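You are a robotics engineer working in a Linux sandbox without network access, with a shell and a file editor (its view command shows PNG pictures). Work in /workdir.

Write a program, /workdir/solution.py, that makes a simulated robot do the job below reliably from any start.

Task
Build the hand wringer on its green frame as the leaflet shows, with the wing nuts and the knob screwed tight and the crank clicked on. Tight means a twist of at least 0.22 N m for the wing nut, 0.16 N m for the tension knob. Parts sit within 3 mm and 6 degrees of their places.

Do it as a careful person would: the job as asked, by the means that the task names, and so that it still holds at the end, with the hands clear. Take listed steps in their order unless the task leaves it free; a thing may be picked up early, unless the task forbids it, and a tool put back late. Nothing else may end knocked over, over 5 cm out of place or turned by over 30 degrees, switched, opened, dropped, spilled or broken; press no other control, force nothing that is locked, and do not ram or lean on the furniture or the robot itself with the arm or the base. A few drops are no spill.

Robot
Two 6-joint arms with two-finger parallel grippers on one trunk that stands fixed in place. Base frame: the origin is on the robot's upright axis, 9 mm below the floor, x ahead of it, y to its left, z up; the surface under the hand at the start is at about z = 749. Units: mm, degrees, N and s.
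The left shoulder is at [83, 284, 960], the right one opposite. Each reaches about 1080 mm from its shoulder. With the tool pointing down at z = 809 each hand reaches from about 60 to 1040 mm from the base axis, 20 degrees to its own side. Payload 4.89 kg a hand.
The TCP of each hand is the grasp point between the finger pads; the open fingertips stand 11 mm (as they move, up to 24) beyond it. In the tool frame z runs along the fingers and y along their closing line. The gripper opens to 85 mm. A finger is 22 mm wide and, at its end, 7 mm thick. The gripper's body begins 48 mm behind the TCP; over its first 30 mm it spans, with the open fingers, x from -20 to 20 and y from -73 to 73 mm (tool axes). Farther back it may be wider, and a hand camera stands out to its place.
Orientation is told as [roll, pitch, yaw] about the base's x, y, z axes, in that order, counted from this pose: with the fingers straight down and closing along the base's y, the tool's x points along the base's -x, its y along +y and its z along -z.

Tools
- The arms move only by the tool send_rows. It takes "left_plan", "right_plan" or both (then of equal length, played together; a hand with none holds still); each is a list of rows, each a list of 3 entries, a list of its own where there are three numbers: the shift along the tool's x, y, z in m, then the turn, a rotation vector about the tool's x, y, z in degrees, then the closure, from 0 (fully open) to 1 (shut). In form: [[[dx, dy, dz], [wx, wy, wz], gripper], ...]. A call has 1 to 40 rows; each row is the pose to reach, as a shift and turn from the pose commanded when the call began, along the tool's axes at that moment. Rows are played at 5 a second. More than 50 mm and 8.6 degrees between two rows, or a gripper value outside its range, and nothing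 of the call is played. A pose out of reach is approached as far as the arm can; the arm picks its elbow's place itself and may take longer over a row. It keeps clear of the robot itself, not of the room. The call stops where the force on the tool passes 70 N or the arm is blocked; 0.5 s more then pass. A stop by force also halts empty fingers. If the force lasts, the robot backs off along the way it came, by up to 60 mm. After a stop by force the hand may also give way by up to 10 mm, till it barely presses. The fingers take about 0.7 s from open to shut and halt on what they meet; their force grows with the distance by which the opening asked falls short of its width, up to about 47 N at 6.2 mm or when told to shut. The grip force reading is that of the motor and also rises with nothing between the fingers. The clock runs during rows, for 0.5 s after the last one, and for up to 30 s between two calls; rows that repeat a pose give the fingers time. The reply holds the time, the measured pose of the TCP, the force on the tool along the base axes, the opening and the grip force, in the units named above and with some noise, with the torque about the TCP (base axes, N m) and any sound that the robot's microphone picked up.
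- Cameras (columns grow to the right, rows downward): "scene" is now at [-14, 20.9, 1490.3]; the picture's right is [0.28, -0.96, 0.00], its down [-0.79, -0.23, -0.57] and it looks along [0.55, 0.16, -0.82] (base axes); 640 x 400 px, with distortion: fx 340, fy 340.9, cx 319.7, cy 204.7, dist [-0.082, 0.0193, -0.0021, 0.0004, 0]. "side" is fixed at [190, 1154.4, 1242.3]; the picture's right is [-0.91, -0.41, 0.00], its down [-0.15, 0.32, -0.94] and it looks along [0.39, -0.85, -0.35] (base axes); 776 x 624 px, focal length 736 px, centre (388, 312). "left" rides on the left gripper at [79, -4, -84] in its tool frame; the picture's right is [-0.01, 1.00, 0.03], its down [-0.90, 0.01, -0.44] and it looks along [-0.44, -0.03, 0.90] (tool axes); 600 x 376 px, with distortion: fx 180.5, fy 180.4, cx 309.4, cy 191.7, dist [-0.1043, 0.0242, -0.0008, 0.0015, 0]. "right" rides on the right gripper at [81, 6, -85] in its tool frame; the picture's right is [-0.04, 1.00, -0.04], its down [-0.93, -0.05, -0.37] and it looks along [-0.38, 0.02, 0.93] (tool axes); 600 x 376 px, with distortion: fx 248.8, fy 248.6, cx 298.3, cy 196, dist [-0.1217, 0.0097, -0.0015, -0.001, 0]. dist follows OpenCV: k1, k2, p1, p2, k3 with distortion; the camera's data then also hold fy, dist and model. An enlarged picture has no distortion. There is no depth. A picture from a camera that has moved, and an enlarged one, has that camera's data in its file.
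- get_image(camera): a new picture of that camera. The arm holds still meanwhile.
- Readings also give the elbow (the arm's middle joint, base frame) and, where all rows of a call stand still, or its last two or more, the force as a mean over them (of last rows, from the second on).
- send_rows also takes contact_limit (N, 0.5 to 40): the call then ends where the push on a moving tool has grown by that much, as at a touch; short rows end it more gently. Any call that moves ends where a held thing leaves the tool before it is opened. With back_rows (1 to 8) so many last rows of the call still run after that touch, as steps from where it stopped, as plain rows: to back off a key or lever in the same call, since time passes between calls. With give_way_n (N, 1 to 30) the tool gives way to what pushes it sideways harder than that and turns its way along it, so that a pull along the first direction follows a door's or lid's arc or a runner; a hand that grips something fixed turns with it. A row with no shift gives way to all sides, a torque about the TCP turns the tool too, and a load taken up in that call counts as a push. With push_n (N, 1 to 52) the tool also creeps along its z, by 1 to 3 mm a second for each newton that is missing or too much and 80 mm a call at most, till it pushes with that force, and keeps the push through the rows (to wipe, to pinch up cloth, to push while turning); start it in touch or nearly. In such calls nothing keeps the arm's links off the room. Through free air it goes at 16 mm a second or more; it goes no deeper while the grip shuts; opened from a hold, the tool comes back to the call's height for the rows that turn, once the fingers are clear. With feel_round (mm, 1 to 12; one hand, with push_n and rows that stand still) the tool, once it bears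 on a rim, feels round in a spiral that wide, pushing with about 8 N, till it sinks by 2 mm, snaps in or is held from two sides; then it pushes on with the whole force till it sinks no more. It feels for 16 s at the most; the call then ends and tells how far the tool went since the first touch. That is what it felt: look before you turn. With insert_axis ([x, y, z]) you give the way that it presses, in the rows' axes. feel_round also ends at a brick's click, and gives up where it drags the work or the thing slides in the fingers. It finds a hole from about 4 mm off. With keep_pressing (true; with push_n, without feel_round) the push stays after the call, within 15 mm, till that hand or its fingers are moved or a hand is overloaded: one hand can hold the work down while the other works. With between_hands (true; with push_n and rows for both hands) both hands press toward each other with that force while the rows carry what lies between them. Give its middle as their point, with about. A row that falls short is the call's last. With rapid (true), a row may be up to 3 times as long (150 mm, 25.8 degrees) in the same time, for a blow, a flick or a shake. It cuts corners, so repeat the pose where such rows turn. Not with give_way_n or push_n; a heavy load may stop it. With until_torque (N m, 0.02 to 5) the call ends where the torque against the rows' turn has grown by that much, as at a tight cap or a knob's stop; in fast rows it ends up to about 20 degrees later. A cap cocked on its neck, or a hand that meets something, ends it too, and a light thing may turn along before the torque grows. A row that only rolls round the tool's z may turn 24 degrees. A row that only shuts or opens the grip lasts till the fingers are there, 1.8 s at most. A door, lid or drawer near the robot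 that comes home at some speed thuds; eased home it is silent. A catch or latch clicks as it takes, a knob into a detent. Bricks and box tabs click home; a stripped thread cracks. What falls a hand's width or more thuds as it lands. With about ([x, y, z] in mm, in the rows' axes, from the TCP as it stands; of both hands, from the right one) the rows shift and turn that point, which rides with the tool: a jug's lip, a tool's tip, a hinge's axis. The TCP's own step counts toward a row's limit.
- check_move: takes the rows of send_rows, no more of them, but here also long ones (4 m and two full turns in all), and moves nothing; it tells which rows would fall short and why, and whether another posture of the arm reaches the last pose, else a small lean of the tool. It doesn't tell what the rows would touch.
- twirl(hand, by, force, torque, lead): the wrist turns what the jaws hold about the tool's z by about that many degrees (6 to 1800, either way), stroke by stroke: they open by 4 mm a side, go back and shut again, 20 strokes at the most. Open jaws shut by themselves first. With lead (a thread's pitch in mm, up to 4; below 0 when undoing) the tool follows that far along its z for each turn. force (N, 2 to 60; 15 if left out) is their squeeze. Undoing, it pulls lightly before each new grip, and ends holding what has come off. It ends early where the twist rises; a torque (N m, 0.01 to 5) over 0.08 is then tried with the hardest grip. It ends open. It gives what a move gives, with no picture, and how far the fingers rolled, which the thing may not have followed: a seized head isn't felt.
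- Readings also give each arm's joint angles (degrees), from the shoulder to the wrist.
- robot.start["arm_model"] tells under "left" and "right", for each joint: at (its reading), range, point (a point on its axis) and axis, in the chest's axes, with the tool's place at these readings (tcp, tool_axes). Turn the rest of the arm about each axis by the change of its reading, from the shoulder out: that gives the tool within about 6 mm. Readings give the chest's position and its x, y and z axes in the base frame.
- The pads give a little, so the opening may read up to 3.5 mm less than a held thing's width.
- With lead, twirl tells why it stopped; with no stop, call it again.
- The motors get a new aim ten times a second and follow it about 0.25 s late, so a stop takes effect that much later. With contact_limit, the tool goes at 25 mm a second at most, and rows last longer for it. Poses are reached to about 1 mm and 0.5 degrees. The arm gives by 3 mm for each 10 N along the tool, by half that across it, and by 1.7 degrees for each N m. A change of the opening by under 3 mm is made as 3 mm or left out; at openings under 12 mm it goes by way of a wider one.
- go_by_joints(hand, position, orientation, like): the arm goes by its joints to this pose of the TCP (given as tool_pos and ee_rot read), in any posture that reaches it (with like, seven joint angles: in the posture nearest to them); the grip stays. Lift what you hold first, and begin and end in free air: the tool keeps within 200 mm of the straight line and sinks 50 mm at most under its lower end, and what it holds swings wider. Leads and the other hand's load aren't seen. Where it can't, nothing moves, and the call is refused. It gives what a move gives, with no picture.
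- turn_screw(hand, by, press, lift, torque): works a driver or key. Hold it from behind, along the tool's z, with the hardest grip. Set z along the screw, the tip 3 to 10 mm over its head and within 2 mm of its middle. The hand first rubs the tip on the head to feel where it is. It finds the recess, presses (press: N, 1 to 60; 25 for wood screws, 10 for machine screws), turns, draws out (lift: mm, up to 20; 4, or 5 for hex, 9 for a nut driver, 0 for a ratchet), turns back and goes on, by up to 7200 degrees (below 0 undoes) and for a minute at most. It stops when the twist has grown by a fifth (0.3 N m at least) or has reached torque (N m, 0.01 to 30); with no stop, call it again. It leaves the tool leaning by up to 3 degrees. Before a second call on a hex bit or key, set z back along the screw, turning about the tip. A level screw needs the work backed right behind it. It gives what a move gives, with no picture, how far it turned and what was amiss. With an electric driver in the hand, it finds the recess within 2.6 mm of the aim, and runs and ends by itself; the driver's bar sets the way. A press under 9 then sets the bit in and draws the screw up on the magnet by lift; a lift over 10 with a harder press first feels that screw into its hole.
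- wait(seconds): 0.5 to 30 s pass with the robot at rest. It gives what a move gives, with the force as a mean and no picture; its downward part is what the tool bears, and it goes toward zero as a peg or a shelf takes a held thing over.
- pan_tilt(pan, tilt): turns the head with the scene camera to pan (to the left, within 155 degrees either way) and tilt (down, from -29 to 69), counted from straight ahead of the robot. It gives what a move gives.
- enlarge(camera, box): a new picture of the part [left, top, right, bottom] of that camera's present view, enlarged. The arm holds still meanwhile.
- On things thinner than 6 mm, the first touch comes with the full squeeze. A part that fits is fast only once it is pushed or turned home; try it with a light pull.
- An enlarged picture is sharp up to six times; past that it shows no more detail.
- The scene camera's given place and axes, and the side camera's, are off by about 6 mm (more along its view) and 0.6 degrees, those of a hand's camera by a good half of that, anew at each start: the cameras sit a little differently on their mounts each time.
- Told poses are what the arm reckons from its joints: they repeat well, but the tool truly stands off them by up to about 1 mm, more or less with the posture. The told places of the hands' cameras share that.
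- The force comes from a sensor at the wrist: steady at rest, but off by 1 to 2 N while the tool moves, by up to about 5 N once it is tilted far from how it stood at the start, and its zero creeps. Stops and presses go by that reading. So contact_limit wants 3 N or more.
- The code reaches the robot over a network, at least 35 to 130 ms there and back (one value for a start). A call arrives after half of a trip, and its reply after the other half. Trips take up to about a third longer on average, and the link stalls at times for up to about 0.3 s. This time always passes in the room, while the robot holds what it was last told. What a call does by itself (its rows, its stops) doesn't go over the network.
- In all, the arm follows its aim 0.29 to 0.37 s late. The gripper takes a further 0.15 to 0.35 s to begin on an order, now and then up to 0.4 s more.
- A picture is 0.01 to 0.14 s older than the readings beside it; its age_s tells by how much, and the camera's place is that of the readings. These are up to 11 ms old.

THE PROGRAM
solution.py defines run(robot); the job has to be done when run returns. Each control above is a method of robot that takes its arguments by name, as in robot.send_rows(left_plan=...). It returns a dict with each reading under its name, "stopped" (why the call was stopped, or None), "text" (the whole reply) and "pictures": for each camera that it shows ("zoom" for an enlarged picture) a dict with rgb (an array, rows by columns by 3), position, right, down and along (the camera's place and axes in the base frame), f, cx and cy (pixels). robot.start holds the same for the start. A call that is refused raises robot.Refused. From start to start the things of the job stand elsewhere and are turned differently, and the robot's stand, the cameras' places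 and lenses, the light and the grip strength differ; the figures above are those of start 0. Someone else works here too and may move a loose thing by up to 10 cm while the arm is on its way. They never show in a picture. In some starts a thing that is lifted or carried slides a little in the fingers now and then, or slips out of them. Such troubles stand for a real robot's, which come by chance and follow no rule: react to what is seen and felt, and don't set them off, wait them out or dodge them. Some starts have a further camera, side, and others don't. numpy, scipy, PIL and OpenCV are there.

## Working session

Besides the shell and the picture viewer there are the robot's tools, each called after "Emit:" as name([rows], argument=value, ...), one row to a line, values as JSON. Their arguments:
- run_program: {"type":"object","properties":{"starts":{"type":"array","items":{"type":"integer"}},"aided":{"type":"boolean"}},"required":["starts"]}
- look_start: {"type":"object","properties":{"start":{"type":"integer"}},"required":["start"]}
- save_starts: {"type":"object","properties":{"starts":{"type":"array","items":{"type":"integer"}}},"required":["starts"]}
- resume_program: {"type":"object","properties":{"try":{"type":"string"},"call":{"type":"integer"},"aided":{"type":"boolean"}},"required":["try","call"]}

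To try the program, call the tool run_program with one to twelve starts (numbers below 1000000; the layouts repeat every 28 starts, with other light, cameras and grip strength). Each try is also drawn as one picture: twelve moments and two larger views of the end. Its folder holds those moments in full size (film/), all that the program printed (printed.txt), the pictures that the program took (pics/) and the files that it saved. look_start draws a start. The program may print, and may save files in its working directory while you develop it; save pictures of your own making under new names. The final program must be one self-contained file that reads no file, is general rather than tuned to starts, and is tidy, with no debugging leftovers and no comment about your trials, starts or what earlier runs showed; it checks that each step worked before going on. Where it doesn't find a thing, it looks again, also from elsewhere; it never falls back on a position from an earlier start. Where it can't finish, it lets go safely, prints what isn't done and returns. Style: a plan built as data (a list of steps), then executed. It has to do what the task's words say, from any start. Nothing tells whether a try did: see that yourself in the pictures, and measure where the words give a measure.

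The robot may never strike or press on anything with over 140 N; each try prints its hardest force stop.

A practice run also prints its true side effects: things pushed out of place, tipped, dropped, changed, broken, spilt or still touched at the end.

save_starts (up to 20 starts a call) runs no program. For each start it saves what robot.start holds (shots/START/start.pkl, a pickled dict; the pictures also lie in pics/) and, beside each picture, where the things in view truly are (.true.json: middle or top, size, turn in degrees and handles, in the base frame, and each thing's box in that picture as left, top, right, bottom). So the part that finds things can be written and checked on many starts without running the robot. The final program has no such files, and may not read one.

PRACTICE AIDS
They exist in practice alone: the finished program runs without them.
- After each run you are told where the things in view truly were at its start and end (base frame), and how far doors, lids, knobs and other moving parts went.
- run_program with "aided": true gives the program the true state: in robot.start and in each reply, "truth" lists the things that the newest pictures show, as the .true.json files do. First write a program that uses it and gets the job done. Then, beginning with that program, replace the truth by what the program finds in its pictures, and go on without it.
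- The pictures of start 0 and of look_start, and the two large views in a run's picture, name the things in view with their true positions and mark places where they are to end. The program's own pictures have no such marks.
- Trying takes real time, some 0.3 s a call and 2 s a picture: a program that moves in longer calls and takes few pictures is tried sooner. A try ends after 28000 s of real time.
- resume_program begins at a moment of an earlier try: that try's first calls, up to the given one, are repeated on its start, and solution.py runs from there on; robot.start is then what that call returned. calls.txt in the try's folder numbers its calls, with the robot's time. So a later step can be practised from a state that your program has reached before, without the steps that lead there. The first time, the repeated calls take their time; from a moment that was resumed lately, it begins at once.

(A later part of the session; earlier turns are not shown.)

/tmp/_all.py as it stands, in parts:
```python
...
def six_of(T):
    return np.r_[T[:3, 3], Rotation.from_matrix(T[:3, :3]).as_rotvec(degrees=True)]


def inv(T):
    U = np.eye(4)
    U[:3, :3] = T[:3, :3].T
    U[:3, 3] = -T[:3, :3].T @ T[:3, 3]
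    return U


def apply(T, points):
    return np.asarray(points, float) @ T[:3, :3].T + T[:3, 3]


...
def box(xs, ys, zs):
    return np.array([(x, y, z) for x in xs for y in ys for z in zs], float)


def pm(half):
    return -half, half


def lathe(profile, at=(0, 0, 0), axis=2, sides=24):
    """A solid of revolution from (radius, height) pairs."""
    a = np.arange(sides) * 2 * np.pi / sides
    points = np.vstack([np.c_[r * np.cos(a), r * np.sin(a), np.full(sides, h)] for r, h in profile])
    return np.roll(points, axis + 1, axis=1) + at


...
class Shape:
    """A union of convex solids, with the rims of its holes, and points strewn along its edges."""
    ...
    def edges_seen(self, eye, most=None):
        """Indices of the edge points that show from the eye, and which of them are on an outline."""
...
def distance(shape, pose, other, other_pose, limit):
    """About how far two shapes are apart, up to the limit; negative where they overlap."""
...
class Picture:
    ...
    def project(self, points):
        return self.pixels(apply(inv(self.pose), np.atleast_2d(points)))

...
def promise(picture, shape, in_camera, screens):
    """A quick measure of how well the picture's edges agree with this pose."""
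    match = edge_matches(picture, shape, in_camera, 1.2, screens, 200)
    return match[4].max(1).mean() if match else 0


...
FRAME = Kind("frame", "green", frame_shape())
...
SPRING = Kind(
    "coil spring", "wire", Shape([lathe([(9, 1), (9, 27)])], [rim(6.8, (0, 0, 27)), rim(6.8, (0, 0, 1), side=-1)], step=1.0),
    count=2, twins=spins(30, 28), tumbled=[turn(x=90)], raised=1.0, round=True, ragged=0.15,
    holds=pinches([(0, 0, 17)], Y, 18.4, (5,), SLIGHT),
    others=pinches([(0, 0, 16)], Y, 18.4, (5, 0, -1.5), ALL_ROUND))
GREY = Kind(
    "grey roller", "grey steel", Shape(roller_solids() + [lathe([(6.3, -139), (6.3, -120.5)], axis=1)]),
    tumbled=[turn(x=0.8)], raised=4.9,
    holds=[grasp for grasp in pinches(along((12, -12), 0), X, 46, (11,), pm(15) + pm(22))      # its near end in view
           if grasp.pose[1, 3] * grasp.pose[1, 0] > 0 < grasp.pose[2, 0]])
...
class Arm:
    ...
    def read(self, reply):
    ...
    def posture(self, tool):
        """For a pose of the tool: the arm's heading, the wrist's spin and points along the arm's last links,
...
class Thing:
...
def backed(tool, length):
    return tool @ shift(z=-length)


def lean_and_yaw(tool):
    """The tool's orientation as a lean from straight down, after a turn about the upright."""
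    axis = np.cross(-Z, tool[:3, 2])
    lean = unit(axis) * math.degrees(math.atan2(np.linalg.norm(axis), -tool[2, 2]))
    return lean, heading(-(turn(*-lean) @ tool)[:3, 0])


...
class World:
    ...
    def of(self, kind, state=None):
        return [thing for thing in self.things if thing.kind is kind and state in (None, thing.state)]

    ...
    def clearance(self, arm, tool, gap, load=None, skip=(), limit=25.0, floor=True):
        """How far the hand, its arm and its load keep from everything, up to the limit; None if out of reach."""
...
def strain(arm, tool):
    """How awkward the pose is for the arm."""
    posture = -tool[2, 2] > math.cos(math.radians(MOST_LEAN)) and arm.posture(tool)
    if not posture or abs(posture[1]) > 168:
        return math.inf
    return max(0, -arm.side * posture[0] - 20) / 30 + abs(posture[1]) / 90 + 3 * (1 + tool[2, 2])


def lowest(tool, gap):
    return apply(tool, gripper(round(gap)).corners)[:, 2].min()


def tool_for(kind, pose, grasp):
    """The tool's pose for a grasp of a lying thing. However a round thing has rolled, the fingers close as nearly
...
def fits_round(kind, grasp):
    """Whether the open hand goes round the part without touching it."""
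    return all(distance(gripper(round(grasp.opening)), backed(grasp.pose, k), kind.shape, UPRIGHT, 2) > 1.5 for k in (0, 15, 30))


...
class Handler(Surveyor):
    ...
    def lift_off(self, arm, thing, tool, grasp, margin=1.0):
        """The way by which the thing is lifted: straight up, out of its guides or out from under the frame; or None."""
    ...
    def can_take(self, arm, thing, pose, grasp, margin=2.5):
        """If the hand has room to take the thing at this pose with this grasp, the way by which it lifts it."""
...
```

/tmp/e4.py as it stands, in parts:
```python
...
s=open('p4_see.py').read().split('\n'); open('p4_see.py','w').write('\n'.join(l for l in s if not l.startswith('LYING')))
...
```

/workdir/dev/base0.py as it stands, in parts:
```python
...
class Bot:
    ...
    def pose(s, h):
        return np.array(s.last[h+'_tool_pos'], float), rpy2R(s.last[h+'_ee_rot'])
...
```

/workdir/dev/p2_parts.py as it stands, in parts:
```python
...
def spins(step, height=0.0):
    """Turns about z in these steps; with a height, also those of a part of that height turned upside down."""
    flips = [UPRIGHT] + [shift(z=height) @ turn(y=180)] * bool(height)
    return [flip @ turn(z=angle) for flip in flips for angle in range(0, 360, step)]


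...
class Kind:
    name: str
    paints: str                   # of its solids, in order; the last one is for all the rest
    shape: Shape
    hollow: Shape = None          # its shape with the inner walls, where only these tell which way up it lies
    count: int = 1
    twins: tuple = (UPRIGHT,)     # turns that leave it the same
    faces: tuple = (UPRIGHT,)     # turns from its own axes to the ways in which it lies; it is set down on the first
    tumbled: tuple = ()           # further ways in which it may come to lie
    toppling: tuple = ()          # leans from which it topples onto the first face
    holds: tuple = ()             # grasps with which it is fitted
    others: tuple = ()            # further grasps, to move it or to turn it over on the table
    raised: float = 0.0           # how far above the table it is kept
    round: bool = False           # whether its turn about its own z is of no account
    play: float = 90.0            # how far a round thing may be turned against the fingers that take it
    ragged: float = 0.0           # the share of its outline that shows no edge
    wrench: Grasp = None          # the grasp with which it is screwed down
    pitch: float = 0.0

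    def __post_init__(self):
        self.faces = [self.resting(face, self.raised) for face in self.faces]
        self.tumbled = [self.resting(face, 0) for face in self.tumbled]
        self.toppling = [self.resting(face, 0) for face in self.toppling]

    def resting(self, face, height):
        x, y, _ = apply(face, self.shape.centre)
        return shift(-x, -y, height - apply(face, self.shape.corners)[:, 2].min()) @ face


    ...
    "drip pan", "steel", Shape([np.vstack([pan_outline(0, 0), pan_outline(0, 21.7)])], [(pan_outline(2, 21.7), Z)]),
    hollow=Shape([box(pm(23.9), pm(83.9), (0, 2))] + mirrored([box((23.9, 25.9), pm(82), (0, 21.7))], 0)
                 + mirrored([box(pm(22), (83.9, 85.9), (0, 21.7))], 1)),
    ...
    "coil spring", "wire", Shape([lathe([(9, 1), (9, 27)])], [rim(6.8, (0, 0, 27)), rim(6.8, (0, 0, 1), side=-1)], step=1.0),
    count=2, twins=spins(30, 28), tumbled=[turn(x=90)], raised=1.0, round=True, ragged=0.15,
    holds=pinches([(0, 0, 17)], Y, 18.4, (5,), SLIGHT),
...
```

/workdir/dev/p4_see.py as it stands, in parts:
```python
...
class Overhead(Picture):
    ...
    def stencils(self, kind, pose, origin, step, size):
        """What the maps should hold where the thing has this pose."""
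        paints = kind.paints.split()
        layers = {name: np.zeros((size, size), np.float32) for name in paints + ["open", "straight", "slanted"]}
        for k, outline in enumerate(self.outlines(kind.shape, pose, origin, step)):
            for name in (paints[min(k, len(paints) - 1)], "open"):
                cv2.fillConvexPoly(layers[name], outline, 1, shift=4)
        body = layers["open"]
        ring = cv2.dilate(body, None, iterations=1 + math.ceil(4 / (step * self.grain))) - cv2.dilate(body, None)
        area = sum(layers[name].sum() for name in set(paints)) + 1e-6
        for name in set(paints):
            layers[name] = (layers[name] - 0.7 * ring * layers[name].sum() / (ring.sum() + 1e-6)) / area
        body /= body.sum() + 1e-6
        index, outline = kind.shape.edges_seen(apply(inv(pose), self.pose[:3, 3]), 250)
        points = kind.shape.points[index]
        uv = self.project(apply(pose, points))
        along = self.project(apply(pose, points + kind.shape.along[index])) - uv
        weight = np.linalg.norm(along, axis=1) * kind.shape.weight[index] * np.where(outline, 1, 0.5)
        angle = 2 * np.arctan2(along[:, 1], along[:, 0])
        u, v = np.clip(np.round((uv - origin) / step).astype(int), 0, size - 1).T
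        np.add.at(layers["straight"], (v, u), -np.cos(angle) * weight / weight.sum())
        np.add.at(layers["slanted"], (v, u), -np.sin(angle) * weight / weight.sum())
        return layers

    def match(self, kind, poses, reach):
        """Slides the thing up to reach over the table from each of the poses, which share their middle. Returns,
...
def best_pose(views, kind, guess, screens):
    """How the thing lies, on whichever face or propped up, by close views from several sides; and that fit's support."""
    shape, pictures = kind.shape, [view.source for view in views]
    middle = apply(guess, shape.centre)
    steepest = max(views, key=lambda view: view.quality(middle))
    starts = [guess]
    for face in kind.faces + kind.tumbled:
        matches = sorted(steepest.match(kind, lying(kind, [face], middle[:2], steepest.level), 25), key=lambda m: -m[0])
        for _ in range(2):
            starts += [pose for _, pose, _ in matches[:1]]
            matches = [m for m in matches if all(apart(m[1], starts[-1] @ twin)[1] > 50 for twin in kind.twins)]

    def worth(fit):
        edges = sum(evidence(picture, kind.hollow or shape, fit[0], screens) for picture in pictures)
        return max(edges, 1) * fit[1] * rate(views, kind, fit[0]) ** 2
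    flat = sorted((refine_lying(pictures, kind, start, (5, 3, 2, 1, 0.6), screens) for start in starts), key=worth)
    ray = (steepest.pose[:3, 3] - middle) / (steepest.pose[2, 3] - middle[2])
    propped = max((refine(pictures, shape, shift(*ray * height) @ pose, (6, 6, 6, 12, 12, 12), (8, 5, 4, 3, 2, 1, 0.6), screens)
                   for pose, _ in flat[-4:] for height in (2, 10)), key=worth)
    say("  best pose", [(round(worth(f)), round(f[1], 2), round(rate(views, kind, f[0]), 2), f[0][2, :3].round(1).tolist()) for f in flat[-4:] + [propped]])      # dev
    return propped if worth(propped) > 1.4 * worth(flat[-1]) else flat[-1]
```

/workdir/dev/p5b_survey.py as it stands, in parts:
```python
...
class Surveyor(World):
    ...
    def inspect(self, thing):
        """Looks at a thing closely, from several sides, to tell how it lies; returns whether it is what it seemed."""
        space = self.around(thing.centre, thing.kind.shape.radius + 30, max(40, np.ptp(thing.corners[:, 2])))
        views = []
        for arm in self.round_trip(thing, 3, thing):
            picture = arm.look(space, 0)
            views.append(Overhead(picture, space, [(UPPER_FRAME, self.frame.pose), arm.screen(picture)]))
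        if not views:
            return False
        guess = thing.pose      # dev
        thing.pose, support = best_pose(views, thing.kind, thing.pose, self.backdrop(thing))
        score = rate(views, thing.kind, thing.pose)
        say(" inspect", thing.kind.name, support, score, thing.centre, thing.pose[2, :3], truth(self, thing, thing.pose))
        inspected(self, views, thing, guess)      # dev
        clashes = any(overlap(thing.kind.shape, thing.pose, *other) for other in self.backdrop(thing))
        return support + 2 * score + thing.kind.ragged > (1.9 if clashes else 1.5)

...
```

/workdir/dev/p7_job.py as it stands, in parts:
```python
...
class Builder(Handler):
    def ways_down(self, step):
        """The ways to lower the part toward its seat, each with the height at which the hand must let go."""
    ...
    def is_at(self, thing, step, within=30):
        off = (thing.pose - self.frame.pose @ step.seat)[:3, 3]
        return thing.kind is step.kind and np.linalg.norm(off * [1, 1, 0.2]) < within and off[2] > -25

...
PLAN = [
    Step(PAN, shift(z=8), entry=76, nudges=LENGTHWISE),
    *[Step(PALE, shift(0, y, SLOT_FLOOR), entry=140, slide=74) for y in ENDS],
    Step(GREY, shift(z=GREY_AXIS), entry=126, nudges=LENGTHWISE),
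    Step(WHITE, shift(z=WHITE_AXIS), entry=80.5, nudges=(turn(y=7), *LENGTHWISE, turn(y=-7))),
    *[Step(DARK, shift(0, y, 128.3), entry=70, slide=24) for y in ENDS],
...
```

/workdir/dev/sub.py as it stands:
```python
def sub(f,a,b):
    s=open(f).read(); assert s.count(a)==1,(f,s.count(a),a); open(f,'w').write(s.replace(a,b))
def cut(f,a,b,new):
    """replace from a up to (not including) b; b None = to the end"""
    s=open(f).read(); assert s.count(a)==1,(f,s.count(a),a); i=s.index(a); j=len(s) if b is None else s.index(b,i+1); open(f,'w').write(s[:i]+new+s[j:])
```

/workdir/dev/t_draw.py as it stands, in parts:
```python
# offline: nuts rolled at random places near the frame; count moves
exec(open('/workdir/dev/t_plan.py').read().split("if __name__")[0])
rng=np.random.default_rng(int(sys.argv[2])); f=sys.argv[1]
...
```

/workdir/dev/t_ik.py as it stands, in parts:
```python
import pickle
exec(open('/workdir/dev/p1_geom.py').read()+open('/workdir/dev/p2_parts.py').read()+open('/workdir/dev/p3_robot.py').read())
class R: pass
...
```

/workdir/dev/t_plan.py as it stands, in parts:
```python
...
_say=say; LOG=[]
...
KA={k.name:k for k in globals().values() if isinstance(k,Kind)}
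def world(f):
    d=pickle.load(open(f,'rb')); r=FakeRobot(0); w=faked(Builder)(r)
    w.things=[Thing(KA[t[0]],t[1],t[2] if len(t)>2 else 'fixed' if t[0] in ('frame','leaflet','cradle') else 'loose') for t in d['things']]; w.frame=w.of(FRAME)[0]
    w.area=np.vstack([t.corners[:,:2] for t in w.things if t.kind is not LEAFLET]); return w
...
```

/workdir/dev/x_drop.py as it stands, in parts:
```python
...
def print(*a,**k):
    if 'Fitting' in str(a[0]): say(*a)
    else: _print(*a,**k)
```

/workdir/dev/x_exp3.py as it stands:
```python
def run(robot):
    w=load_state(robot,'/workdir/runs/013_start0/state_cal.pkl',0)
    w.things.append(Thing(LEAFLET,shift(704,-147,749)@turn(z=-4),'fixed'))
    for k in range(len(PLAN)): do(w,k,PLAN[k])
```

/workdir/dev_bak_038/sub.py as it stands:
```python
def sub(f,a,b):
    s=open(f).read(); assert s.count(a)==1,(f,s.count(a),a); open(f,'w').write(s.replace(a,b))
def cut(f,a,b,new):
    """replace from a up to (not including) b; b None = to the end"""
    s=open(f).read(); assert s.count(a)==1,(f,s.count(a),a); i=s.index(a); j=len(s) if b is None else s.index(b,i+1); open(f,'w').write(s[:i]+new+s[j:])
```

View /tmp/m1.png

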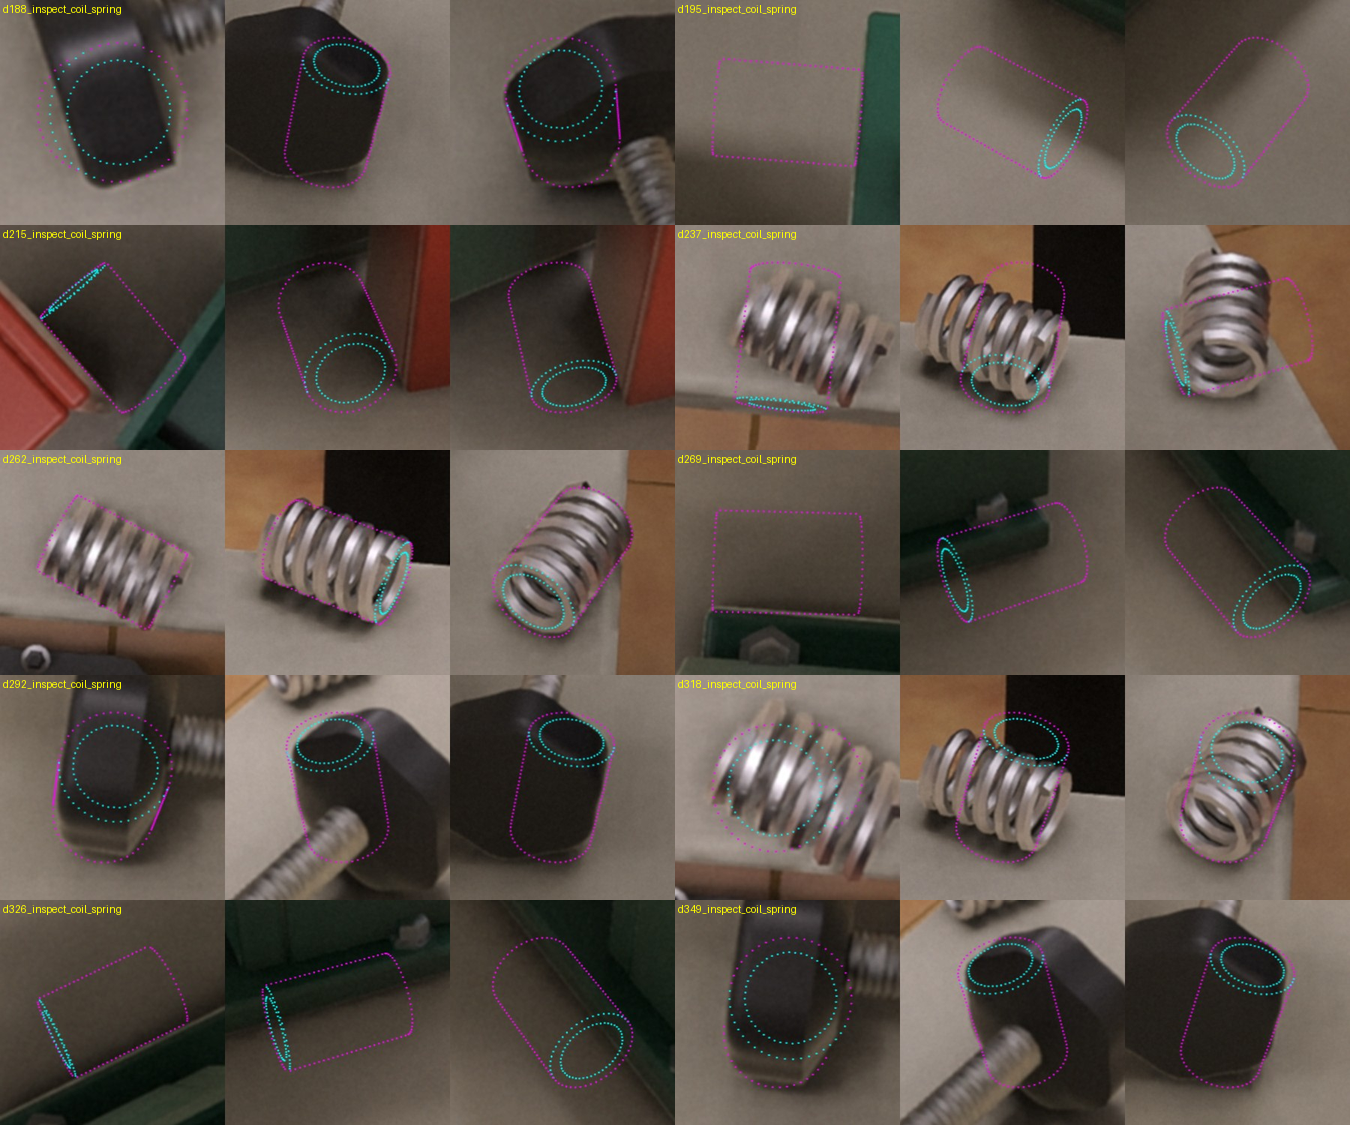

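```bash
cd /workdir/dev; sed -n 60,372p p1_geom.py; cat t_insp.py
```

```text
def upright(pose):
    return shift(*pose[:3, 3]) @ turn(z=heading(pose[:3, 0]))


def wrap(angle, period=360.0):
    return (angle + period / 2) % period - period / 2


def apart(A, B):
    """Distance and angle between two poses."""
    d = six_of(inv(A) @ B)
    return np.linalg.norm(d[:3]), np.linalg.norm(d[3:])


# ---------------------------------------------------------------- shapes made of convex solids

def box(xs, ys, zs):
    return np.array([(x, y, z) for x in xs for y in ys for z in zs], float)


def pm(half):
    return -half, half


def lathe(profile, at=(0, 0, 0), axis=2, sides=24):
    """A solid of revolution from (radius, height) pairs."""
    a = np.arange(sides) * 2 * np.pi / sides
    points = np.vstack([np.c_[r * np.cos(a), r * np.sin(a), np.full(sides, h)] for r, h in profile])
    return np.roll(points, axis + 1, axis=1) + at


def mirrored(solids, *axes):
    for axis in axes:
        solids = list(solids) + [s * np.where(np.arange(3) == axis, -1, 1) for s in solids]
    return solids


class Shape:
    """A union of convex solids, with the rims of its holes, and points strewn along its edges."""

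    def __init__(self, solids, rims=(), step=2.0):
        self.solids = solids
        self.corners = np.vstack(list(solids) + [ring for ring, _ in rims])
        planes, edges, first = [], [], 0
        for k, solid in enumerate(solids):
            hull = ConvexHull(solid)
            planes.append(np.unique(hull.equations.round(5), axis=0))
            for i, (triangle, others) in enumerate(zip(hull.simplices, hull.neighbors)):
                for opposite, j in enumerate(others):
                    n1, n2 = hull.equations[i, :3], hull.equations[j, :3]
                    if i < j and n1 @ n2 < 0.9995:
                        edges.append((*(np.delete(triangle, opposite) + first), k, *n1, *n2))
            first += len(solid)
        for ring, normal in rims:
            edges += [(first + i, first + (i + 1) % len(ring), -1, *normal, *normal) for i in range(len(ring))]
            first += len(ring)
        self.planes = np.vstack(planes)
        self.starts = np.cumsum([0] + [len(p) for p in planes[:-1]])
        self._strew(np.array(edges), step)
        self.low, self.high = self.corners.min(0), self.corners.max(0)
        self.centre = (self.low + self.high) / 2
        self.radius = np.linalg.norm(self.corners - self.centre, axis=1).max()
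        skin = np.vstack([self.corners, self.points])
        self.skin = skin[np.unique(np.round(skin / 4), axis=0, return_index=True)[1]]

    def _strew(self, edges, step):
        ends = edges[:, :2].astype(int)
        length = np.linalg.norm(self.corners[ends[:, 1]] - self.corners[ends[:, 0]], axis=1)
        count = np.maximum(1, np.round(length / step)).astype(int)
        which = np.repeat(np.arange(len(edges)), count)
        part = np.concatenate([(np.arange(n) + 0.5) / n for n in count])
        a, b = self.corners[ends[which, 0]], self.corners[ends[which, 1]]
        points, n1, n2 = a + (b - a) * part[:, None], edges[which, 3:6], edges[which, 6:9]
        rim = edges[which, 2] < 0
        off1 = self.depth(points + 0.1 * unit(n1 - n2) + 0.02 * n1) > 0
        off2 = self.depth(points + 0.1 * unit(n2 - n1) + 0.02 * n2) > 0
        ahead = self.depth(points + 0.1 * unit(n1 + n2)) > 0
        keep = rim | ~(off1 | off2) | ((off1 != off2) & ahead)
        self.points, self.along = points[keep], unit(b - a)[keep]
        self.n1, self.n2 = n1[keep], n2[keep]
        self.sharp = (rim | ((n1 * n2).sum(1) < 0.87))[keep]
        self.weight = (length / count / step)[which][keep]
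        self.ends, self.part = ends[which][keep], part[keep]

    def depth(self, points):
        """How deep each point lies inside the shape (negative outside)."""
        height = points @ self.planes[:, :3].T + self.planes[:, 3]
        return -np.maximum.reduceat(height, self.starts, axis=1).min(1)

    def hides(self, eye, points, slack=0.5):
        """Whether the shape lies between the eye and each point."""
        ray = (points - eye).astype(np.float32)
        rate = ray @ self.planes[:, :3].T.astype(np.float32)
        rate[np.abs(rate) < 1e-6] = 1e-6
        at = -(self.planes[:, :3] @ eye + self.planes[:, 3] + 0.05).astype(np.float32) / rate
        enter = np.maximum.reduceat(np.where(rate < 0, at, 0), self.starts, axis=1)
        leave = np.minimum.reduceat(np.where(rate > 0, at, 1), self.starts, axis=1)
        return ((leave - enter) * np.linalg.norm(ray, axis=1)[:, None] > slack * 0.1).any(1)

    def edges_seen(self, eye, most=None):
        """Indices of the edge points that show from the eye, and which of them are on an outline."""
        to_eye = eye - self.points
        f1, f2 = (self.n1 * to_eye).sum(1) > 0, (self.n2 * to_eye).sum(1) > 0
        index = np.flatnonzero((f1 != f2) | (self.sharp & f1))
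        if most and len(index) > most:
            index = index[np.linspace(0, len(index) - 1, most).astype(int)]
        index = index[~self.hides(eye, self.points[index])]
        return index, (f1 != f2)[index]


def distance(shape, pose, other, other_pose, limit):
    """About how far two shapes are apart, up to the limit; negative where they overlap."""
    T = inv(other_pose) @ pose
    if np.linalg.norm(apply(T, shape.centre) - other.centre) < shape.radius + other.radius + limit:
        for a, b, U in ((shape, other, T), (other, shape, inv(T))):
            points = apply(U, a.skin)
            points = points[((points > b.low - limit) & (points < b.high + limit)).all(1)]
            if len(points):
                limit = min(limit, -b.depth(points).max())
    return limit


# ---------------------------------------------------------------- pictures

class Picture:
    """A picture with its camera. A hand's picture keeps the tool's pose, so the camera's mount can be corrected."""

    def __init__(self, data, pose=None, tool=None):
        self.rgb = data["rgb"]
        self.height, self.width = self.rgb.shape[:2]
        self.f = np.array([data["f"], data.get("fy", data["f"])], float)
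        self.centre = np.array([data["cx"], data["cy"]], float)
        self.dist = None if data.get("dist") is None else np.array(data["dist"], float)
        self.pose = camera_pose(data) if pose is None else pose
        self.tool = tool
        self.smooth = cv2.GaussianBlur(np.sqrt(self.rgb.astype(np.float32) + 6) * 16, (0, 0), 0.8)

    def pixels(self, points):
        """Pixels of points that are given in the camera's axes."""
        xy = points[:, :2] / np.maximum(points[:, 2:], 1.0)
        if self.dist is not None:
            k1, k2, p1, p2, _ = self.dist
            x, y = xy.T
            r2 = np.minimum(x * x + y * y, 0.9 / (3 * abs(k1)) if k2 < 0.45 * k1 * k1 else 9)
            xy = xy * (1 + k1 * r2 + k2 * r2 * r2)[:, None] + np.c_[2 * p1 * x * y + p2 * (r2 + 2 * x * x),
                                                                    2 * p2 * x * y + p1 * (r2 + 2 * y * y)]
        return xy * self.f + self.centre

    def project(self, points):
        return self.pixels(apply(inv(self.pose), np.atleast_2d(points)))

    def inside(self, uv, margin=0):
        return (uv >= margin).all(-1) & (uv <= np.array([self.width, self.height]) - 1 - margin).all(-1)

    def rays(self, uv):
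        xy = (np.atleast_2d(uv) - self.centre) / self.f
        if self.dist is not None:
            xy = cv2.undistortPointsIter(xy[:, None].astype(float), np.eye(3), self.dist, None, None,
                                         (cv2.TERM_CRITERIA_COUNT, 30, 0))[:, 0]
        return unit(np.c_[xy, np.ones(len(xy))] @ self.pose[:3, :3].T)

    def on_level(self, uv, z):
        """Where the rays of these pixels meet the level z."""
        rays = self.rays(uv)
        return self.pose[:3, 3] + rays * (z - self.pose[2, 3]) / np.minimum(rays[:, 2:], -0.05)

    def scale(self, point):
        """Pixels to the millimetre at a point."""
        return self.f[0] / max((point - self.pose[:3, 3]) @ self.pose[:3, 2], 30.0)


def camera_pose(data):
    T = shift(*data["position"])
    T[:3, :3] = Rotation.from_matrix(np.c_[data["right"], data["down"], data["along"]]).as_matrix()
    return T


def sample(image, uv):
    uv = uv.astype(np.float32)
    flat = uv.reshape(len(uv), -1, 2)
    values = cv2.remap(image, flat[..., 0], flat[..., 1], cv2.INTER_LINEAR, borderMode=cv2.BORDER_REPLICATE)
    return values.reshape(uv.shape[:-1] + image.shape[2:])


# ---------------------------------------------------------------- fitting a shape to the edges in pictures

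def shown_edges(picture, shape, in_camera, screens=(), most=700):
    """The edge points that show when the shape has this pose in the camera's axes: indices, pixels, normals,
    and which are on an outline. Screens are other shapes, with their poses in the base frame, that may hide it."""
    index, outline = shape.edges_seen(inv(in_camera)[:3, 3], most)
    points = apply(in_camera, shape.points[index])
    uv = picture.pixels(points)
    along = picture.pixels(points + 0.2 * shape.along[index] @ in_camera[:3, :3].T) - uv
    keep = picture.inside(uv, 3) & (points[:, 2] > 20)
    keep &= np.linalg.norm(along, axis=1) * points[:, 2] > 0.05 * picture.f[0]
    for screen, pose in screens:
        if keep.any():
            T = inv(pose) @ picture.pose
            keep[keep] = ~screen.hides(T[:3, 3], apply(T, points[keep]))
    return index[keep], uv[keep], unit(along[keep])[:, ::-1] * [1, -1], outline[keep]


def edge_offsets(picture, uv, normal, reach, choices=3):
    """The strongest edges across each point within reach pixels: their offsets and strengths."""
    steps = np.arange(-math.ceil(reach) - 2, math.ceil(reach) + 3)
    line = uv[:, None] + normal[:, None] * steps[:, None]
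    side = (normal[:, ::-1] * [1, -1])[:, None]
    profile = sum(sample(picture.smooth, line + k * side) for k in (-2, -1, 0, 1, 2)) / 5
    slope = np.linalg.norm(profile[:, 2:] - profile[:, :-2], axis=2) / 2
    before, here, after = slope[:, :-2], slope[:, 1:-1], slope[:, 2:]
    peak = np.where((here > before) & (here >= after), here, 0)
    offset = steps[2:-2] + 0.5 * (before - after) / np.minimum(before - 2 * here + after, -1e-6)
    best = np.argsort(-peak, axis=1)[:, :choices]
    return np.take_along_axis(offset, best, 1), np.take_along_axis(peak, best, 1)


def edge_matches(picture, shape, in_camera, reach, screens, most=700):
    """For the shape's edge points: their indices, normals and which are on an outline; where the picture has edges
    across them within reach (mm), how far these are trusted, and the reach in pixels. None if the shape is hidden."""
    index, uv, normal, outline = shown_edges(picture, shape, in_camera, screens, most)
    if len(index) < 5:
        return None
    width = max(reach * picture.f[0] / np.median(apply(in_camera, shape.points[index])[:, 2]), 2.0)
    offset, strength = edge_offsets(picture, uv, normal, width)
    trust = np.clip((strength - 1.0) / np.where(outline, 9.0, 6.0)[:, None], 0, 1)
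    return index, normal, outline, (uv * normal).sum(1)[:, None] + offset, trust, width


def promise(picture, shape, in_camera, screens):
    """A quick measure of how well the picture's edges agree with this pose."""
    match = edge_matches(picture, shape, in_camera, 1.2, screens, 200)
    return match[4].max(1).mean() if match else 0


def evidence(picture, shape, pose, screens):
    """The length (mm) of the picture's edges that the shape accounts for, less that of its edges which are not there."""
    index, uv, normal, _ = shown_edges(picture, shape, inv(picture.pose) @ pose, screens, None)
    if len(index) < 5:
        return 0
    scale = picture.scale(apply(pose, shape.centre))
    offset, strength = edge_offsets(picture, uv, normal, max(0.7 * scale, 1), 1)
    held = np.clip((strength[:, 0] - 1) / 3, 0, 1)
    uv = uv + normal * offset * (held[:, None] > 0)
    gaps = uv[:, None] - uv
    same = (np.linalg.norm(gaps, axis=2) < 5 * scale) & (np.abs((gaps * normal).sum(2)) < 1.5)
    return 10 * (held - 0.5) @ (shape.weight[index] / (same @ shape.weight[index]))


@dataclass
class Fit:
    x: np.ndarray
    support: float = 0.0      # the share of the outline that has an edge under it
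    merit: float = 0.0        # how closely all its edges are met


def fit_edges(views, shape, place, spread, reaches, screens=(), start=0.0):
    """Finds the numbers x for which the shape, at place(x, picture) in each camera's axes, lies on the pictures'
    edges. spread tells how far each number may be from zero; reaches (mm) are the search widths, round by round."""
    x, spread = np.zeros(len(spread)) + start, np.asarray(spread, float)
    for reach in reaches:
        matches = [(picture, edge_matches(picture, shape, place(x, picture), reach, screens)) for picture in views]
        matches = [(picture, *match) for picture, match in matches if match]
        for narrowing in (0.7, 0.5, 0.35, 0.3):
            lhs, rhs, held, shown = np.diag(1 / spread ** 2), -x / spread ** 2, np.zeros(2), np.full(2, 1e-9)
            for picture, index, normal, outline, found, trust, width in matches:
                def across(y):
                    return (picture.pixels(apply(place(y, picture), shape.points[index])) * normal).sum(1)
                now = across(x)
                slope = np.stack([(across(x + 0.01 * e) - now) / 0.01 for e in np.eye(len(x))], 1)
                miss = found - now[:, None]
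                vote = trust * np.exp(-0.5 * (miss / max(width * narrowing, 0.7)) ** 2)
                pick = vote.argmax(1)[:, None]
                miss, vote = np.take_along_axis(miss, pick, 1)[:, 0], np.take_along_axis(vote, pick, 1)[:, 0]
                length = shape.weight[index]
                lhs += slope.T @ (slope * (0.5 * vote * length)[:, None])
                rhs += slope.T @ (miss * 0.5 * vote * length)
                held += (length * outline * np.minimum(1, 3 * vote)) @ (np.abs(miss) < max(1.5, width / 2)), length @ np.sqrt(vote)
                shown += length @ outline, length.sum()
            x = x + np.linalg.solve(lhs, rhs)
    return Fit(x, *held / shown)


def shaken(fit, views, shape, place, spread, screens):
    """The best of a fit and of further fits from close by, as it may have caught on a neighbouring edge;
    a large shape may also have caught with its long edges alone, far from its place."""
    def refit(start):
        return fit_edges(views, shape, place, spread, (1.2, 0.8, 0.6), screens, start)

    def worth(other):
        return sum(evidence(picture, shape, picture.pose @ place(other.x, picture), screens) for picture in views)
    sizes = np.r_[[1.6] * 3, [min(8, 100 / shape.radius)] * 3, np.zeros(len(spread) - 6)]
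    steps = np.diag(sizes)[(np.array(spread) >= 1) & (sizes > 0)]
    if shape.radius > 45:
        rivals = [refit(max((fit.x + k * step for k in range(-12, 13) if abs(k) > 1),
                            key=lambda x: promise(views[0], shape, place(x, views[0]), screens[-1:]))) for step in steps]
        fit = max([fit] + rivals, key=lambda other: worth(other) + 15 * (other is fit))
    return max([fit] + [refit(fit.x + sign * step) for step in steps for sign in (-1, 1)], key=lambda other: other.merit)


def refine(views, shape, pose, spread, reaches, screens=(), axes=None, shake=False):
    """The shape's pose fitted to the pictures, and the fit's support. The six spreads count about the shape's
    middle, along the given axes (those of the base if none are given)."""
    pivot = shift(*apply(pose, shape.centre))
    if axes is not None:
        pivot[:3, :3] = axes[:3, :3]
    rest = inv(pivot) @ pose

    def place(x, picture):
        return inv(picture.pose) @ pivot @ motion(x) @ rest
    fit = fit_edges(views, shape, place, spread, reaches, screens)
    if shake:
        fit = shaken(fit, views, shape, place, spread, screens)
    return pivot @ motion(fit.x) @ rest, fit.support
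# re-run best_pose on saved inspections: python3 t_insp.py KINDS RUNS...   (pictures of the changed ones -> /tmp/a.jpg)
exec(open('lib.py').read()); exec(open('fake.py').read())
def insp(run):
    if not os.path.exists(run+'/inspect.pkl'): return
    f=open(run+'/inspect.pkl','rb')
    while True:
        try: yield pickle.load(f)
        except EOFError: return
def setup(c):
    w=Builder(FakeRobot(0)); w.things=[Thing(KA[a],T,s) for a,T,s in c['things']]; w.frame=w.of(FRAME)[0]
    t=Thing(KA[c['kind']],c['guess']); w.things.append(t); a=w.arms[0]
    def trip(*x):
        for p in c['pics']: a.look=lambda *x: pic(p); yield a
    w.round_trip=trip; w.robot._truth=c['truth']; return w,t
if __name__=='__main__':
    V=os.environ.get('V'); ims=[]; _s=say
    def inspected(w,views,t,g): pass
    def say(*a):
        if a[0]==' inspect': global last; last=a
        elif V: _s(*[str(x).replace('np.float64','') for x in a])
    for R in sys.argv[2:]:
        seen=[]
        for c in insp(R):
            if not any(q in c['kind'] for q in sys.argv[1].split(',')): continue
            w,t=setup(c); key=(c['kind'],*(t.centre[:2]/25).round())
            if seen.count(key)>=2: continue
            seen.append(key); ok=w.inspect(t); old=Thing(t.kind,c['after'])
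            ch=min(apart(t.pose@tw,c['after'])[1] for tw in t.kind.twins)>25
            _s(R[-3:],c['n'],c['kind'],bool(ok),last[2],last[3],t.pose[2,:3].round(1),last[-1],'CHANGED'*int(ch))
            if ch and ok: ims.append(np.hstack([crop(pic(p),[(t.kind.shape,t.pose)],t.corners,170,1.4) for p in (c['pics']*3)[:3]]))
    if ims:
        ims=ims[:12]; ims+=[ims[0]*0]*(-len(ims)%3); Image.fromarray(np.vstack([np.hstack(ims[i:i+3]) for i in range(0,len(ims),3)])).save('/tmp/a.jpg',quality=88)
```

```bash
cd /workdir/dev; PYTHONPATH=. python3 - <<'E'
from sub import *
sub('p2_parts.py','''    hollow: Shape = None          # its shape with the inner walls, where only these tell which way up it lies''','''    detail: Shape = None          # its shape with inner walls or coils, where only these tell how it lies''')
sub('p2_parts.py','''    hollow=Shape([box(pm(23.9)''','''    detail=Shape([box(pm(23.9)''')
sub('p2_parts.py','''    count=2, twins=spins(30, 28), tumbled''','''    detail=Shape([lathe([(9, z), (9, z + 3)]) for z in range(0, 26, 5)], step=1.5),
    count=2, twins=spins(30, 28), tumbled''')
sub('p2_parts.py','''    def __post_init__(self):
''','''    def __post_init__(self):
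        self.detail = self.detail or self.shape
''')
sub('p4_see.py','kind.hollow or shape','kind.detail')
sub('p4_see.py','''        index, outline = kind.shape.edges_seen(apply(inv(pose), self.pose[:3, 3]), 250)
        points = kind.shape.points[index]
        uv = self.project(apply(pose, points))
        along = self.project(apply(pose, points + kind.shape.along[index])) - uv
        weight = np.linalg.norm(along, axis=1) * kind.shape.weight[index] * np.where(outline, 1, 0.5)
''','''        shape = kind.detail if self.grain < 0.7 else kind.shape
        index, outline = shape.edges_seen(apply(inv(pose), self.pose[:3, 3]), 250)
        uv = self.project(apply(pose, shape.points[index]))
        along = self.project(apply(pose, shape.points[index] + shape.along[index])) - uv
        weight = np.linalg.norm(along, axis=1) * shape.weight[index] * np.where(outline, 1, 0.5)
''')
E
cat lib.py | head -5; ./build.sh $(cat PARTS) x_dev.py; time python3 t_insp.py coil,drip $(ls -d ../runs/03[3-9]* ../runs/040*) 2>&1 | cut -c1-110
```

```text
import glob,sys,json,os
os.environ["OFFLINE"]="1"
_src=''.join(open('/workdir/dev/'+f).read() for f in open('/workdir/dev/PARTS').read().split()+['x_dev.py'])
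open('/tmp/_all.py','w').write(_src)
exec(compile(_src,'/tmp/_all.py','exec'))
209 54 drip pan True 0.47 0.7 [-0.  0.  1.] TRUE[-0.3 -0.3  0.3] 
209 60 drip pan True 0.48 0.71 [-0.  0.  1.] TRUE[-0.2 -0.2  0.7] 
209 98 drip pan True 0.65 0.72 [-0.  0.  1.] TRUE[-0.2 -0.1  0.7] 
209 397 coil spring True 0.71 0.67 [0. 0. 1.] TRUE[-0.  -0.4 -0.2] 
213 172 coil spring False 0.49 0.39 [ 0.1 -0.1  1. ] TRUE[150.9 145.1   4.1] 
213 179 coil spring False 0.27 0.19 [0. 0. 1.] TRUE[-89.4  27.2   1.6] CHANGED
213 216 coil spring False 0.87 0.31 [ 0.   1.  -0.1] TRUE[-62.8  67.6  -5.7] 
213 305 coil spring True 0.63 0.65 [ 0. -0.  1.] TRUE[-0.5  0.4  1.3] 
213 312 coil spring False 0.09 0.08 [-0.  1.  0.] TRUE[-171.7 -149.4   14.8] CHANGED
213 319 coil spring False 0.44 0.41 [-0.2  0.7  0.7] TRUE[150.2 147.4   0.3] CHANGED
213 326 coil spring False 0.62 0.11 [0.1 0.  1. ] TRUE[-46.2 -88.4  -9.1] 
213 364 coil spring True 0.57 0.66 [ 0. -0.  1.] TRUE[-0.3  0.4  1.3] 
213 370 coil spring False 0.69 0.3 [ 0.   0.9 -0.3] TRUE[-55.5  75.8   3.8] CHANGED
213 392 coil spring False 0.5 0.35 [ 0.1  0.9 -0.4] TRUE[150.6 147.    1.4] 
213 472 coil spring False 0.53 0.29 [ 0.  1. -0.] TRUE[-48.4  74.7   6.5] CHANGED
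213 519 coil spring False 0.29 0.21 [ 0.2  0.9 -0.3] TRUE[-84.3  88.6   6.6] CHANGED
213 552 coil spring False 0.36 0.5 [-0.  0.  1.] TRUE[154.2 151.7   1.4] CHANGED
213 698 coil spring False 0.5 0.4 [ 0.   0.9 -0.4] TRUE[147.1 142.4   6.6] CHANGED
216 67 drip pan True 0.64 0.64 [-0. -0.  1.] TRUE[-0.2  0.2  0.4] 
217 239 coil spring False 0.18 0.21 [ 0.3  1.  -0.1] TRUE[-262.7  386.7  -14.3] 
217 247 coil spring True 0.63 0.43 [-0.  1.  0.] TRUE[ 0.3 -0.3  0.3] CHANGED
217 254 coil spring False 0.58 0.28 [0. 0. 1.] TRUE[ 68.  119.   -0.2] 
217 274 coil spring False 0.44 0.48 [0. 0. 1.] TRUE[180.7  -1.2  -4.3] CHANGED
217 314 coil spring True 0.53 0.43 [0. 1. 0.] TRUE[ 0.3 -0.1  0.4] CHANGED
217 321 coil spring False 0.51 0.28 [-0.   0.8  0.6] TRUE[ 24.9 154.3 144.5] CHANGED
217 341 coil spring False 0.67 0.43 [-0.1 -0.1  1. ] TRUE[176.8  -2.7  -3.2] 
217 376 coil spring False 0.45 0.35 [ 0.4 -0.5  0.8] TRUE[ -56.4 -199.3  -32.3] CHANGED
217 395 coil spring False 0.64 0.47 [ 0. -0.  1.] TRUE[177.8  -2.1  -2.9] 
217 412 coil spring False 0.21 0.12 [ 0.3 -0.   1. ] TRUE[ 118.7 -285.7  155.3] 
217 419 coil spring False 0.21 0.09 [ 0.  1. -0.] TRUE[ 115.6 -237.3  154.3] 
217 426 coil spring False 0.58 0.42 [-0.  0.  1.] TRUE[176.3  -3.2  -4.1] 
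218 56 drip pan True 0.67 0.7 [ 0. -0.  1.] TRUE[-0.3 -0.4  0.1] 
219 644 coil spring True 0.41 0.47 [-0.  1. -0.] TRUE[-1.2 -0.7  2.8] 
219 655 coil spring True 0.46 0.49 [-0.  1.  0.] TRUE[-1.5 -1.8  3.3] 
219 663 coil spring False 0.3 0.23 [ 0.1  1.  -0.2] TRUE[ 90.  -45.5   3.8] CHANGED
219 709 coil spring True 0.4 0.51 [ 0.  1. -0.] TRUE[-1.4 -1.3  2. ] 
219 716 coil spring True 0.78 0.66 [0. 0. 1.] TRUE[ 0.4 -0.4 -0.4] 
219 813 coil spring True 0.56 0.67 [0. 0. 1.] TRUE[-0.2 -0.6  0.9] 
219 894 coil spring True 0.58 0.67 [-0.  0.  1.] TRUE[-0.6 -0.9  0.8] 
233 184 coil spring True 0.72 0.64 [-0.  0.  1.] TRUE[0.5 0.8 1. ] 
245 57 drip pan True 0.63 0.65 [-0.  0.  1.] TRUE[ 0.3 -0.1 -0.4] 
247 205 coil spring True 0.72 0.69 [ 0. -0.  1.] TRUE[ 0.1 -0.7  0.4] 
224 63 drip pan True 0.76 0.78 [0.1 0.  1. ] TRUE[0.1 0.3 1.4] 
224 255 coil spring True 0.65 0.69 [0. 0. 1.] TRUE[0.2 0.  0.9] 
242 86 drip pan True 0.73 0.73 [ 0. -0.  1.] TRUE[-0.3 -0.2  1.1] 
244 58 drip pan True 0.61 0.67 [-0. -0.  1.] TRUE[0.4 0.5 0.8] 
254 188 coil spring False 0.25 0.52 [-0.  0.  1.] TRUE[-34.4  48.4  -4.3] 
254 195 coil spring False 0.17 0.14 [-0.1 -0.   1. ] TRUE[-345.  -221.1   -7.7] CHANGED
254 215 coil spring False 0.17 0.27 [0. 0. 1.] TRUE[-276.9 -455.3   -3.9] CHANGED
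254 237 coil spring False 0.54 0.39 [ 0.  1. -0.] TRUE[-0.  -0.9  0.9] CHANGED
254 262 coil spring False 0.57 0.38 [-0.  1.  0.] TRUE[-0.  -0.9  1.3] 
254 269 coil spring False 0.16 0.15 [0. 1. 0.] TRUE[-57.5 -32.9 157.3] CHANGED
254 292 coil spring False 0.36 0.43 [ 0. -0.  1.] TRUE[-35.8  49.1  -4.6] 
254 318 coil spring True 0.56 0.39 [-0.  1.  0.] TRUE[-0.  -1.   1.1] CHANGED
254 326 coil spring False 0.23 0.23 [0. 1. 0.] TRUE[-46.  -32.8 146.4] CHANGED
real	1m56.337s
user	2m21.780s
sys	0m0.945s
```

```bash
cd /workdir/dev; PYTHONPATH=. python3 - <<'E'
from sub import *
sub('p4_see.py','''    return propped if worth(propped) > 1.4 * worth(flat[-1]) else flat[-1]
''','''    pose, support = propped if worth(propped) > 1.4 * worth(flat[-1]) else flat[-1]
    if kind is SPRING:      # its coils tell more than its outline
        support = np.mean([promise(picture, kind.detail, inv(picture.pose) @ pose, screens) for picture in pictures])
    return pose, support
''')
E
time python3 t_insp.py coil $(ls -d ../runs/03[3-9]* ../runs/040*) 2>&1 | python3 -c "
import sys,re,numpy as np
T,F=[],[]
for l in sys.stdin:
    m=re.match(r'(\d+) (\d+) coil spring \w+ ([\d.]+) ([\d.]+).*TRUE\[(.*?)\]',l)
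    if not m: print(l); continue
    (T if np.linalg.norm([float(v) for v in m[5].split()])<8 else F).append('%s:%s/%s'%(m[1],m[3],m[4]))
print('T',*T); print('F',*F)"
```

```text
T 209:0.96/0.67 213:0.98/0.65 213:0.97/0.66 217:0.91/0.43 217:0.91/0.43 219:0.88/0.47 219:0.85/0.49 219:0.85/0.51 219:0.96/0.66 219:0.97/0.67 219:0.97/0.67 233:0.99/0.64 247:0.97/0.69 224:0.99/0.69 254:0.92/0.39 254:0.91/0.38 254:0.93/0.39
F 213:0.67/0.39 213:0.32/0.19 213:0.0/0.31 213:0.05/0.08 213:0.74/0.41 213:0.62/0.11 213:0.66/0.3 213:0.57/0.35 213:0.75/0.29 213:0.44/0.21 213:0.69/0.5 213:0.68/0.4 217:0.18/0.21 217:0.84/0.28 217:0.68/0.48 217:0.47/0.28 217:0.8/0.43 217:0.45/0.35 217:0.9/0.47 217:0.59/0.12 217:0.26/0.09 217:0.63/0.42 219:0.43/0.23 254:0.74/0.52 254:0.33/0.14 254:0.37/0.27 254:0.29/0.15 254:0.71/0.43 254:0.4/0.23
real	1m10.325s
user	1m10.069s
sys	0m0.655s
```

```bash
cd /workdir/dev; PYTHONPATH=. python3 - <<'E'
from sub import *
sub('p4_see.py','''kind.detail, inv(picture.pose) @ pose, screens) for picture in pictures])''','''kind.detail, inv(picture.pose) @ pose, ()) for picture in pictures])''')
E
cat > tf.py <<'E'
import sys,re,numpy as np
T,F=[],[]
for l in sys.stdin:
    m=re.match(r'(\d+) (\d+) [a-z ]+ (\w+) ([\d.]+) ([\d.]+).*TRUE\[(.*?)\]',l)
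    if not m: print(l); continue
    (T if np.linalg.norm([float(v) for v in m[6].split()])<8 else F).append('%s%s:%s/%s'%(m[3][0],m[1],m[4],m[5]))
print('true:',*T); print('false:',*F)
E
time python3 t_insp.py coil $(ls -d ../runs/03[3-9]* ../runs/040*) 2>&1 | python3 tf.py
```

```text
true: T209:0.96/0.67 T213:0.98/0.65 T213:0.97/0.66 T217:0.91/0.43 T217:0.91/0.43 T219:0.88/0.47 T219:0.85/0.49 T219:0.85/0.51 T219:0.94/0.66 T219:0.97/0.67 T219:0.97/0.67 T233:0.99/0.64 T247:0.97/0.69 T224:0.99/0.69 T254:0.92/0.39 T254:0.91/0.38 T254:0.93/0.39
false: F213:0.54/0.39 F213:0.38/0.19 F213:0.25/0.31 F213:0.05/0.08 F213:0.43/0.41 F213:0.18/0.11 F213:0.32/0.3 F213:0.37/0.35 F213:0.42/0.29 F213:0.41/0.21 F213:0.5/0.5 F213:0.42/0.4 F217:0.18/0.21 F217:0.55/0.28 F217:0.57/0.48 F217:0.38/0.28 F217:0.44/0.43 F217:0.37/0.35 F217:0.44/0.47 F217:0.57/0.12 F217:0.27/0.09 F217:0.45/0.42 F219:0.28/0.23 F254:0.64/0.52 F254:0.35/0.14 F254:0.38/0.27 F254:0.29/0.15 F254:0.54/0.43 F254:0.36/0.23
real	1m7.290s
user	1m7.606s
sys	0m0.239s
```

```bash
cd /workdir/dev; PYTHONPATH=. python3 - <<'E'
from sub import *
sub('p4_see.py','''pose, ()) for picture in pictures])''','''pose, ()) for picture in pictures]) ** 2''')
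sub('p5b_survey.py','''        return support + 2 * score + thing.kind.ragged > (1.9 if clashes else 1.5)''','''        return score + thing.kind.ragged > 0.45 and support + 2 * score + thing.kind.ragged > (1.9 if clashes else 1.5)''')
E
cat > t_after.py <<'E'
# plan offline from the last saved inspection of a run: python3 t_after.py RUN KIND [n]
import sys; ARG=sys.argv[1:]; sys.argv=['x']
exec(open('/workdir/dev/t_plan.py').read().replace("__name__=='__main__'","False"))
def after(run,kind,n=None):
    f=open(run+'/inspect.pkl','rb'); C=[]
    while True:
        try: C.append(pickle.load(f))
        except EOFError: break
    c=[c for c in C if kind in c['kind'] and n in(None,c['n'])][-1]
    w=world(run+'/state_cal.pkl'); w.things=[Thing(KA[a],T,s) for a,T,s in c['things']]; w.frame=w.of(FRAME)[0]
    t=Thing(KA[c['kind']],c['after']); w.things.append(t)
    st=[s for s in PLAN if s.kind is t.kind and not any(w.is_at(x,s) for x in w.of(t.kind,'fitted'))][0]
    return w,t,st
if __name__=='__main__' and ARG:
    w,t,st=after(ARG[0],ARG[1],int(ARG[2]) if ARG[2:] else None); t0=time.process_time()
    try: getattr(w,st.put)(st)
    except Trouble as e: LOG.append('FAIL %s'%e)
    _say(' '.join(LOG),round(time.process_time()-t0))
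E
python3 - <<'E'
import sys; sys.argv=['x']
exec(open('/workdir/dev/t_after.py').read())
w,t,st=after('../runs/040_start261','grey')
_say(six_of(t.pose),w.table,w.arms[0].shoulder)
for way in w.ways_down(st):
    tool=tool_for(t.kind,t.pose,way.grasp); _say(way.arm.name,way.cost,strain(way.arm,tool),way.arm.posture(tool) and way.arm.posture(tool)[:2],lean_and_yaw(tool))
for g in GREY.holds:
    tool=t.pose@g.pose; a=w.arms[0]; _say(strain(a,tool),bool(w.can_take(a,t,t.pose,g)),lean_and_yaw(tool))
E
```

```text
[867.2  609.71 769.65   0.46   1.04 132.11] 744.03 [ 59.8 420.1 960. ]
left 1.88 0.31 (23.779726862527223, 17.679082322620847) (array([-10.66,  11.8 ,   0.  ]), 42.11597354994014)
left 2.43 0.42 (24.365121794754327, 16.43005521366448) (array([-15.36,  16.99,   0.  ]), 42.115981503487426)
left 2.74 1.87 (21.283066417060866, -159.74296585355) (array([  9.45, -10.46,   0.  ]), -137.88405975016184)
left 3.3 1.98 (20.48165667947553, -159.6939313039417) (array([ 14.15, -15.65,   0.  ]), -137.884067663011)
0.31 False (array([-10.66,  11.8 ,   0.  ]), 42.11597354994014)
0.42 False (array([-15.36,  16.99,   0.  ]), 42.115981503487426)
1.87 False (array([  9.45, -10.46,   0.  ]), -137.88405975016184)
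1.98 False (array([ 14.15, -15.65,   0.  ]), -137.884067663011)
```

```bash
cd /workdir/dev; python3 - <<'E'
import sys; sys.argv=['x']
exec(open('/workdir/dev/t_after.py').read())
w,t,st=after('../runs/040_start261','grey')
_say([(o.kind.name,round(distance(t.kind.shape,t.pose,o.kind.shape,o.pose,60))) for o in w.things if o is not t and distance(t.kind.shape,t.pose,o.kind.shape,o.pose,60)<60])
for g in GREY.holds:
    tool=t.pose@g.pose; a=w.arms[0]; _say(lowest(tool,g.width)-w.table,fits_round(t.kind,g),[w.clearance(a,backed(tool,l),g.opening,skip=[t],floor=False) for l in (0,15,30,45,60,75)],w.lift_off(a,t,tool,g) is not None)
E
```

```text
[('white roller', -10), ('cradle', -4)]
12.22 True [np.float64(6.586680676397609), np.float64(9.081043985898663), np.float64(14.869255155837493), 25.0, 25.0, 25.0] False
11.4 True [np.float64(6.281590161964431), None, None, None, None, None] False
12.09 True [np.float64(20.142271842917786), np.float64(21.69935068182613), np.float64(22.34542903960346), np.float64(24.641961068478835), 25.0, 25.0] False
11.21 True [np.float64(16.322767027309798), np.float64(18.90399645020153), np.float64(19.357218759912147), np.float64(21.381638750457636), 25.0, 25.0] False
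```

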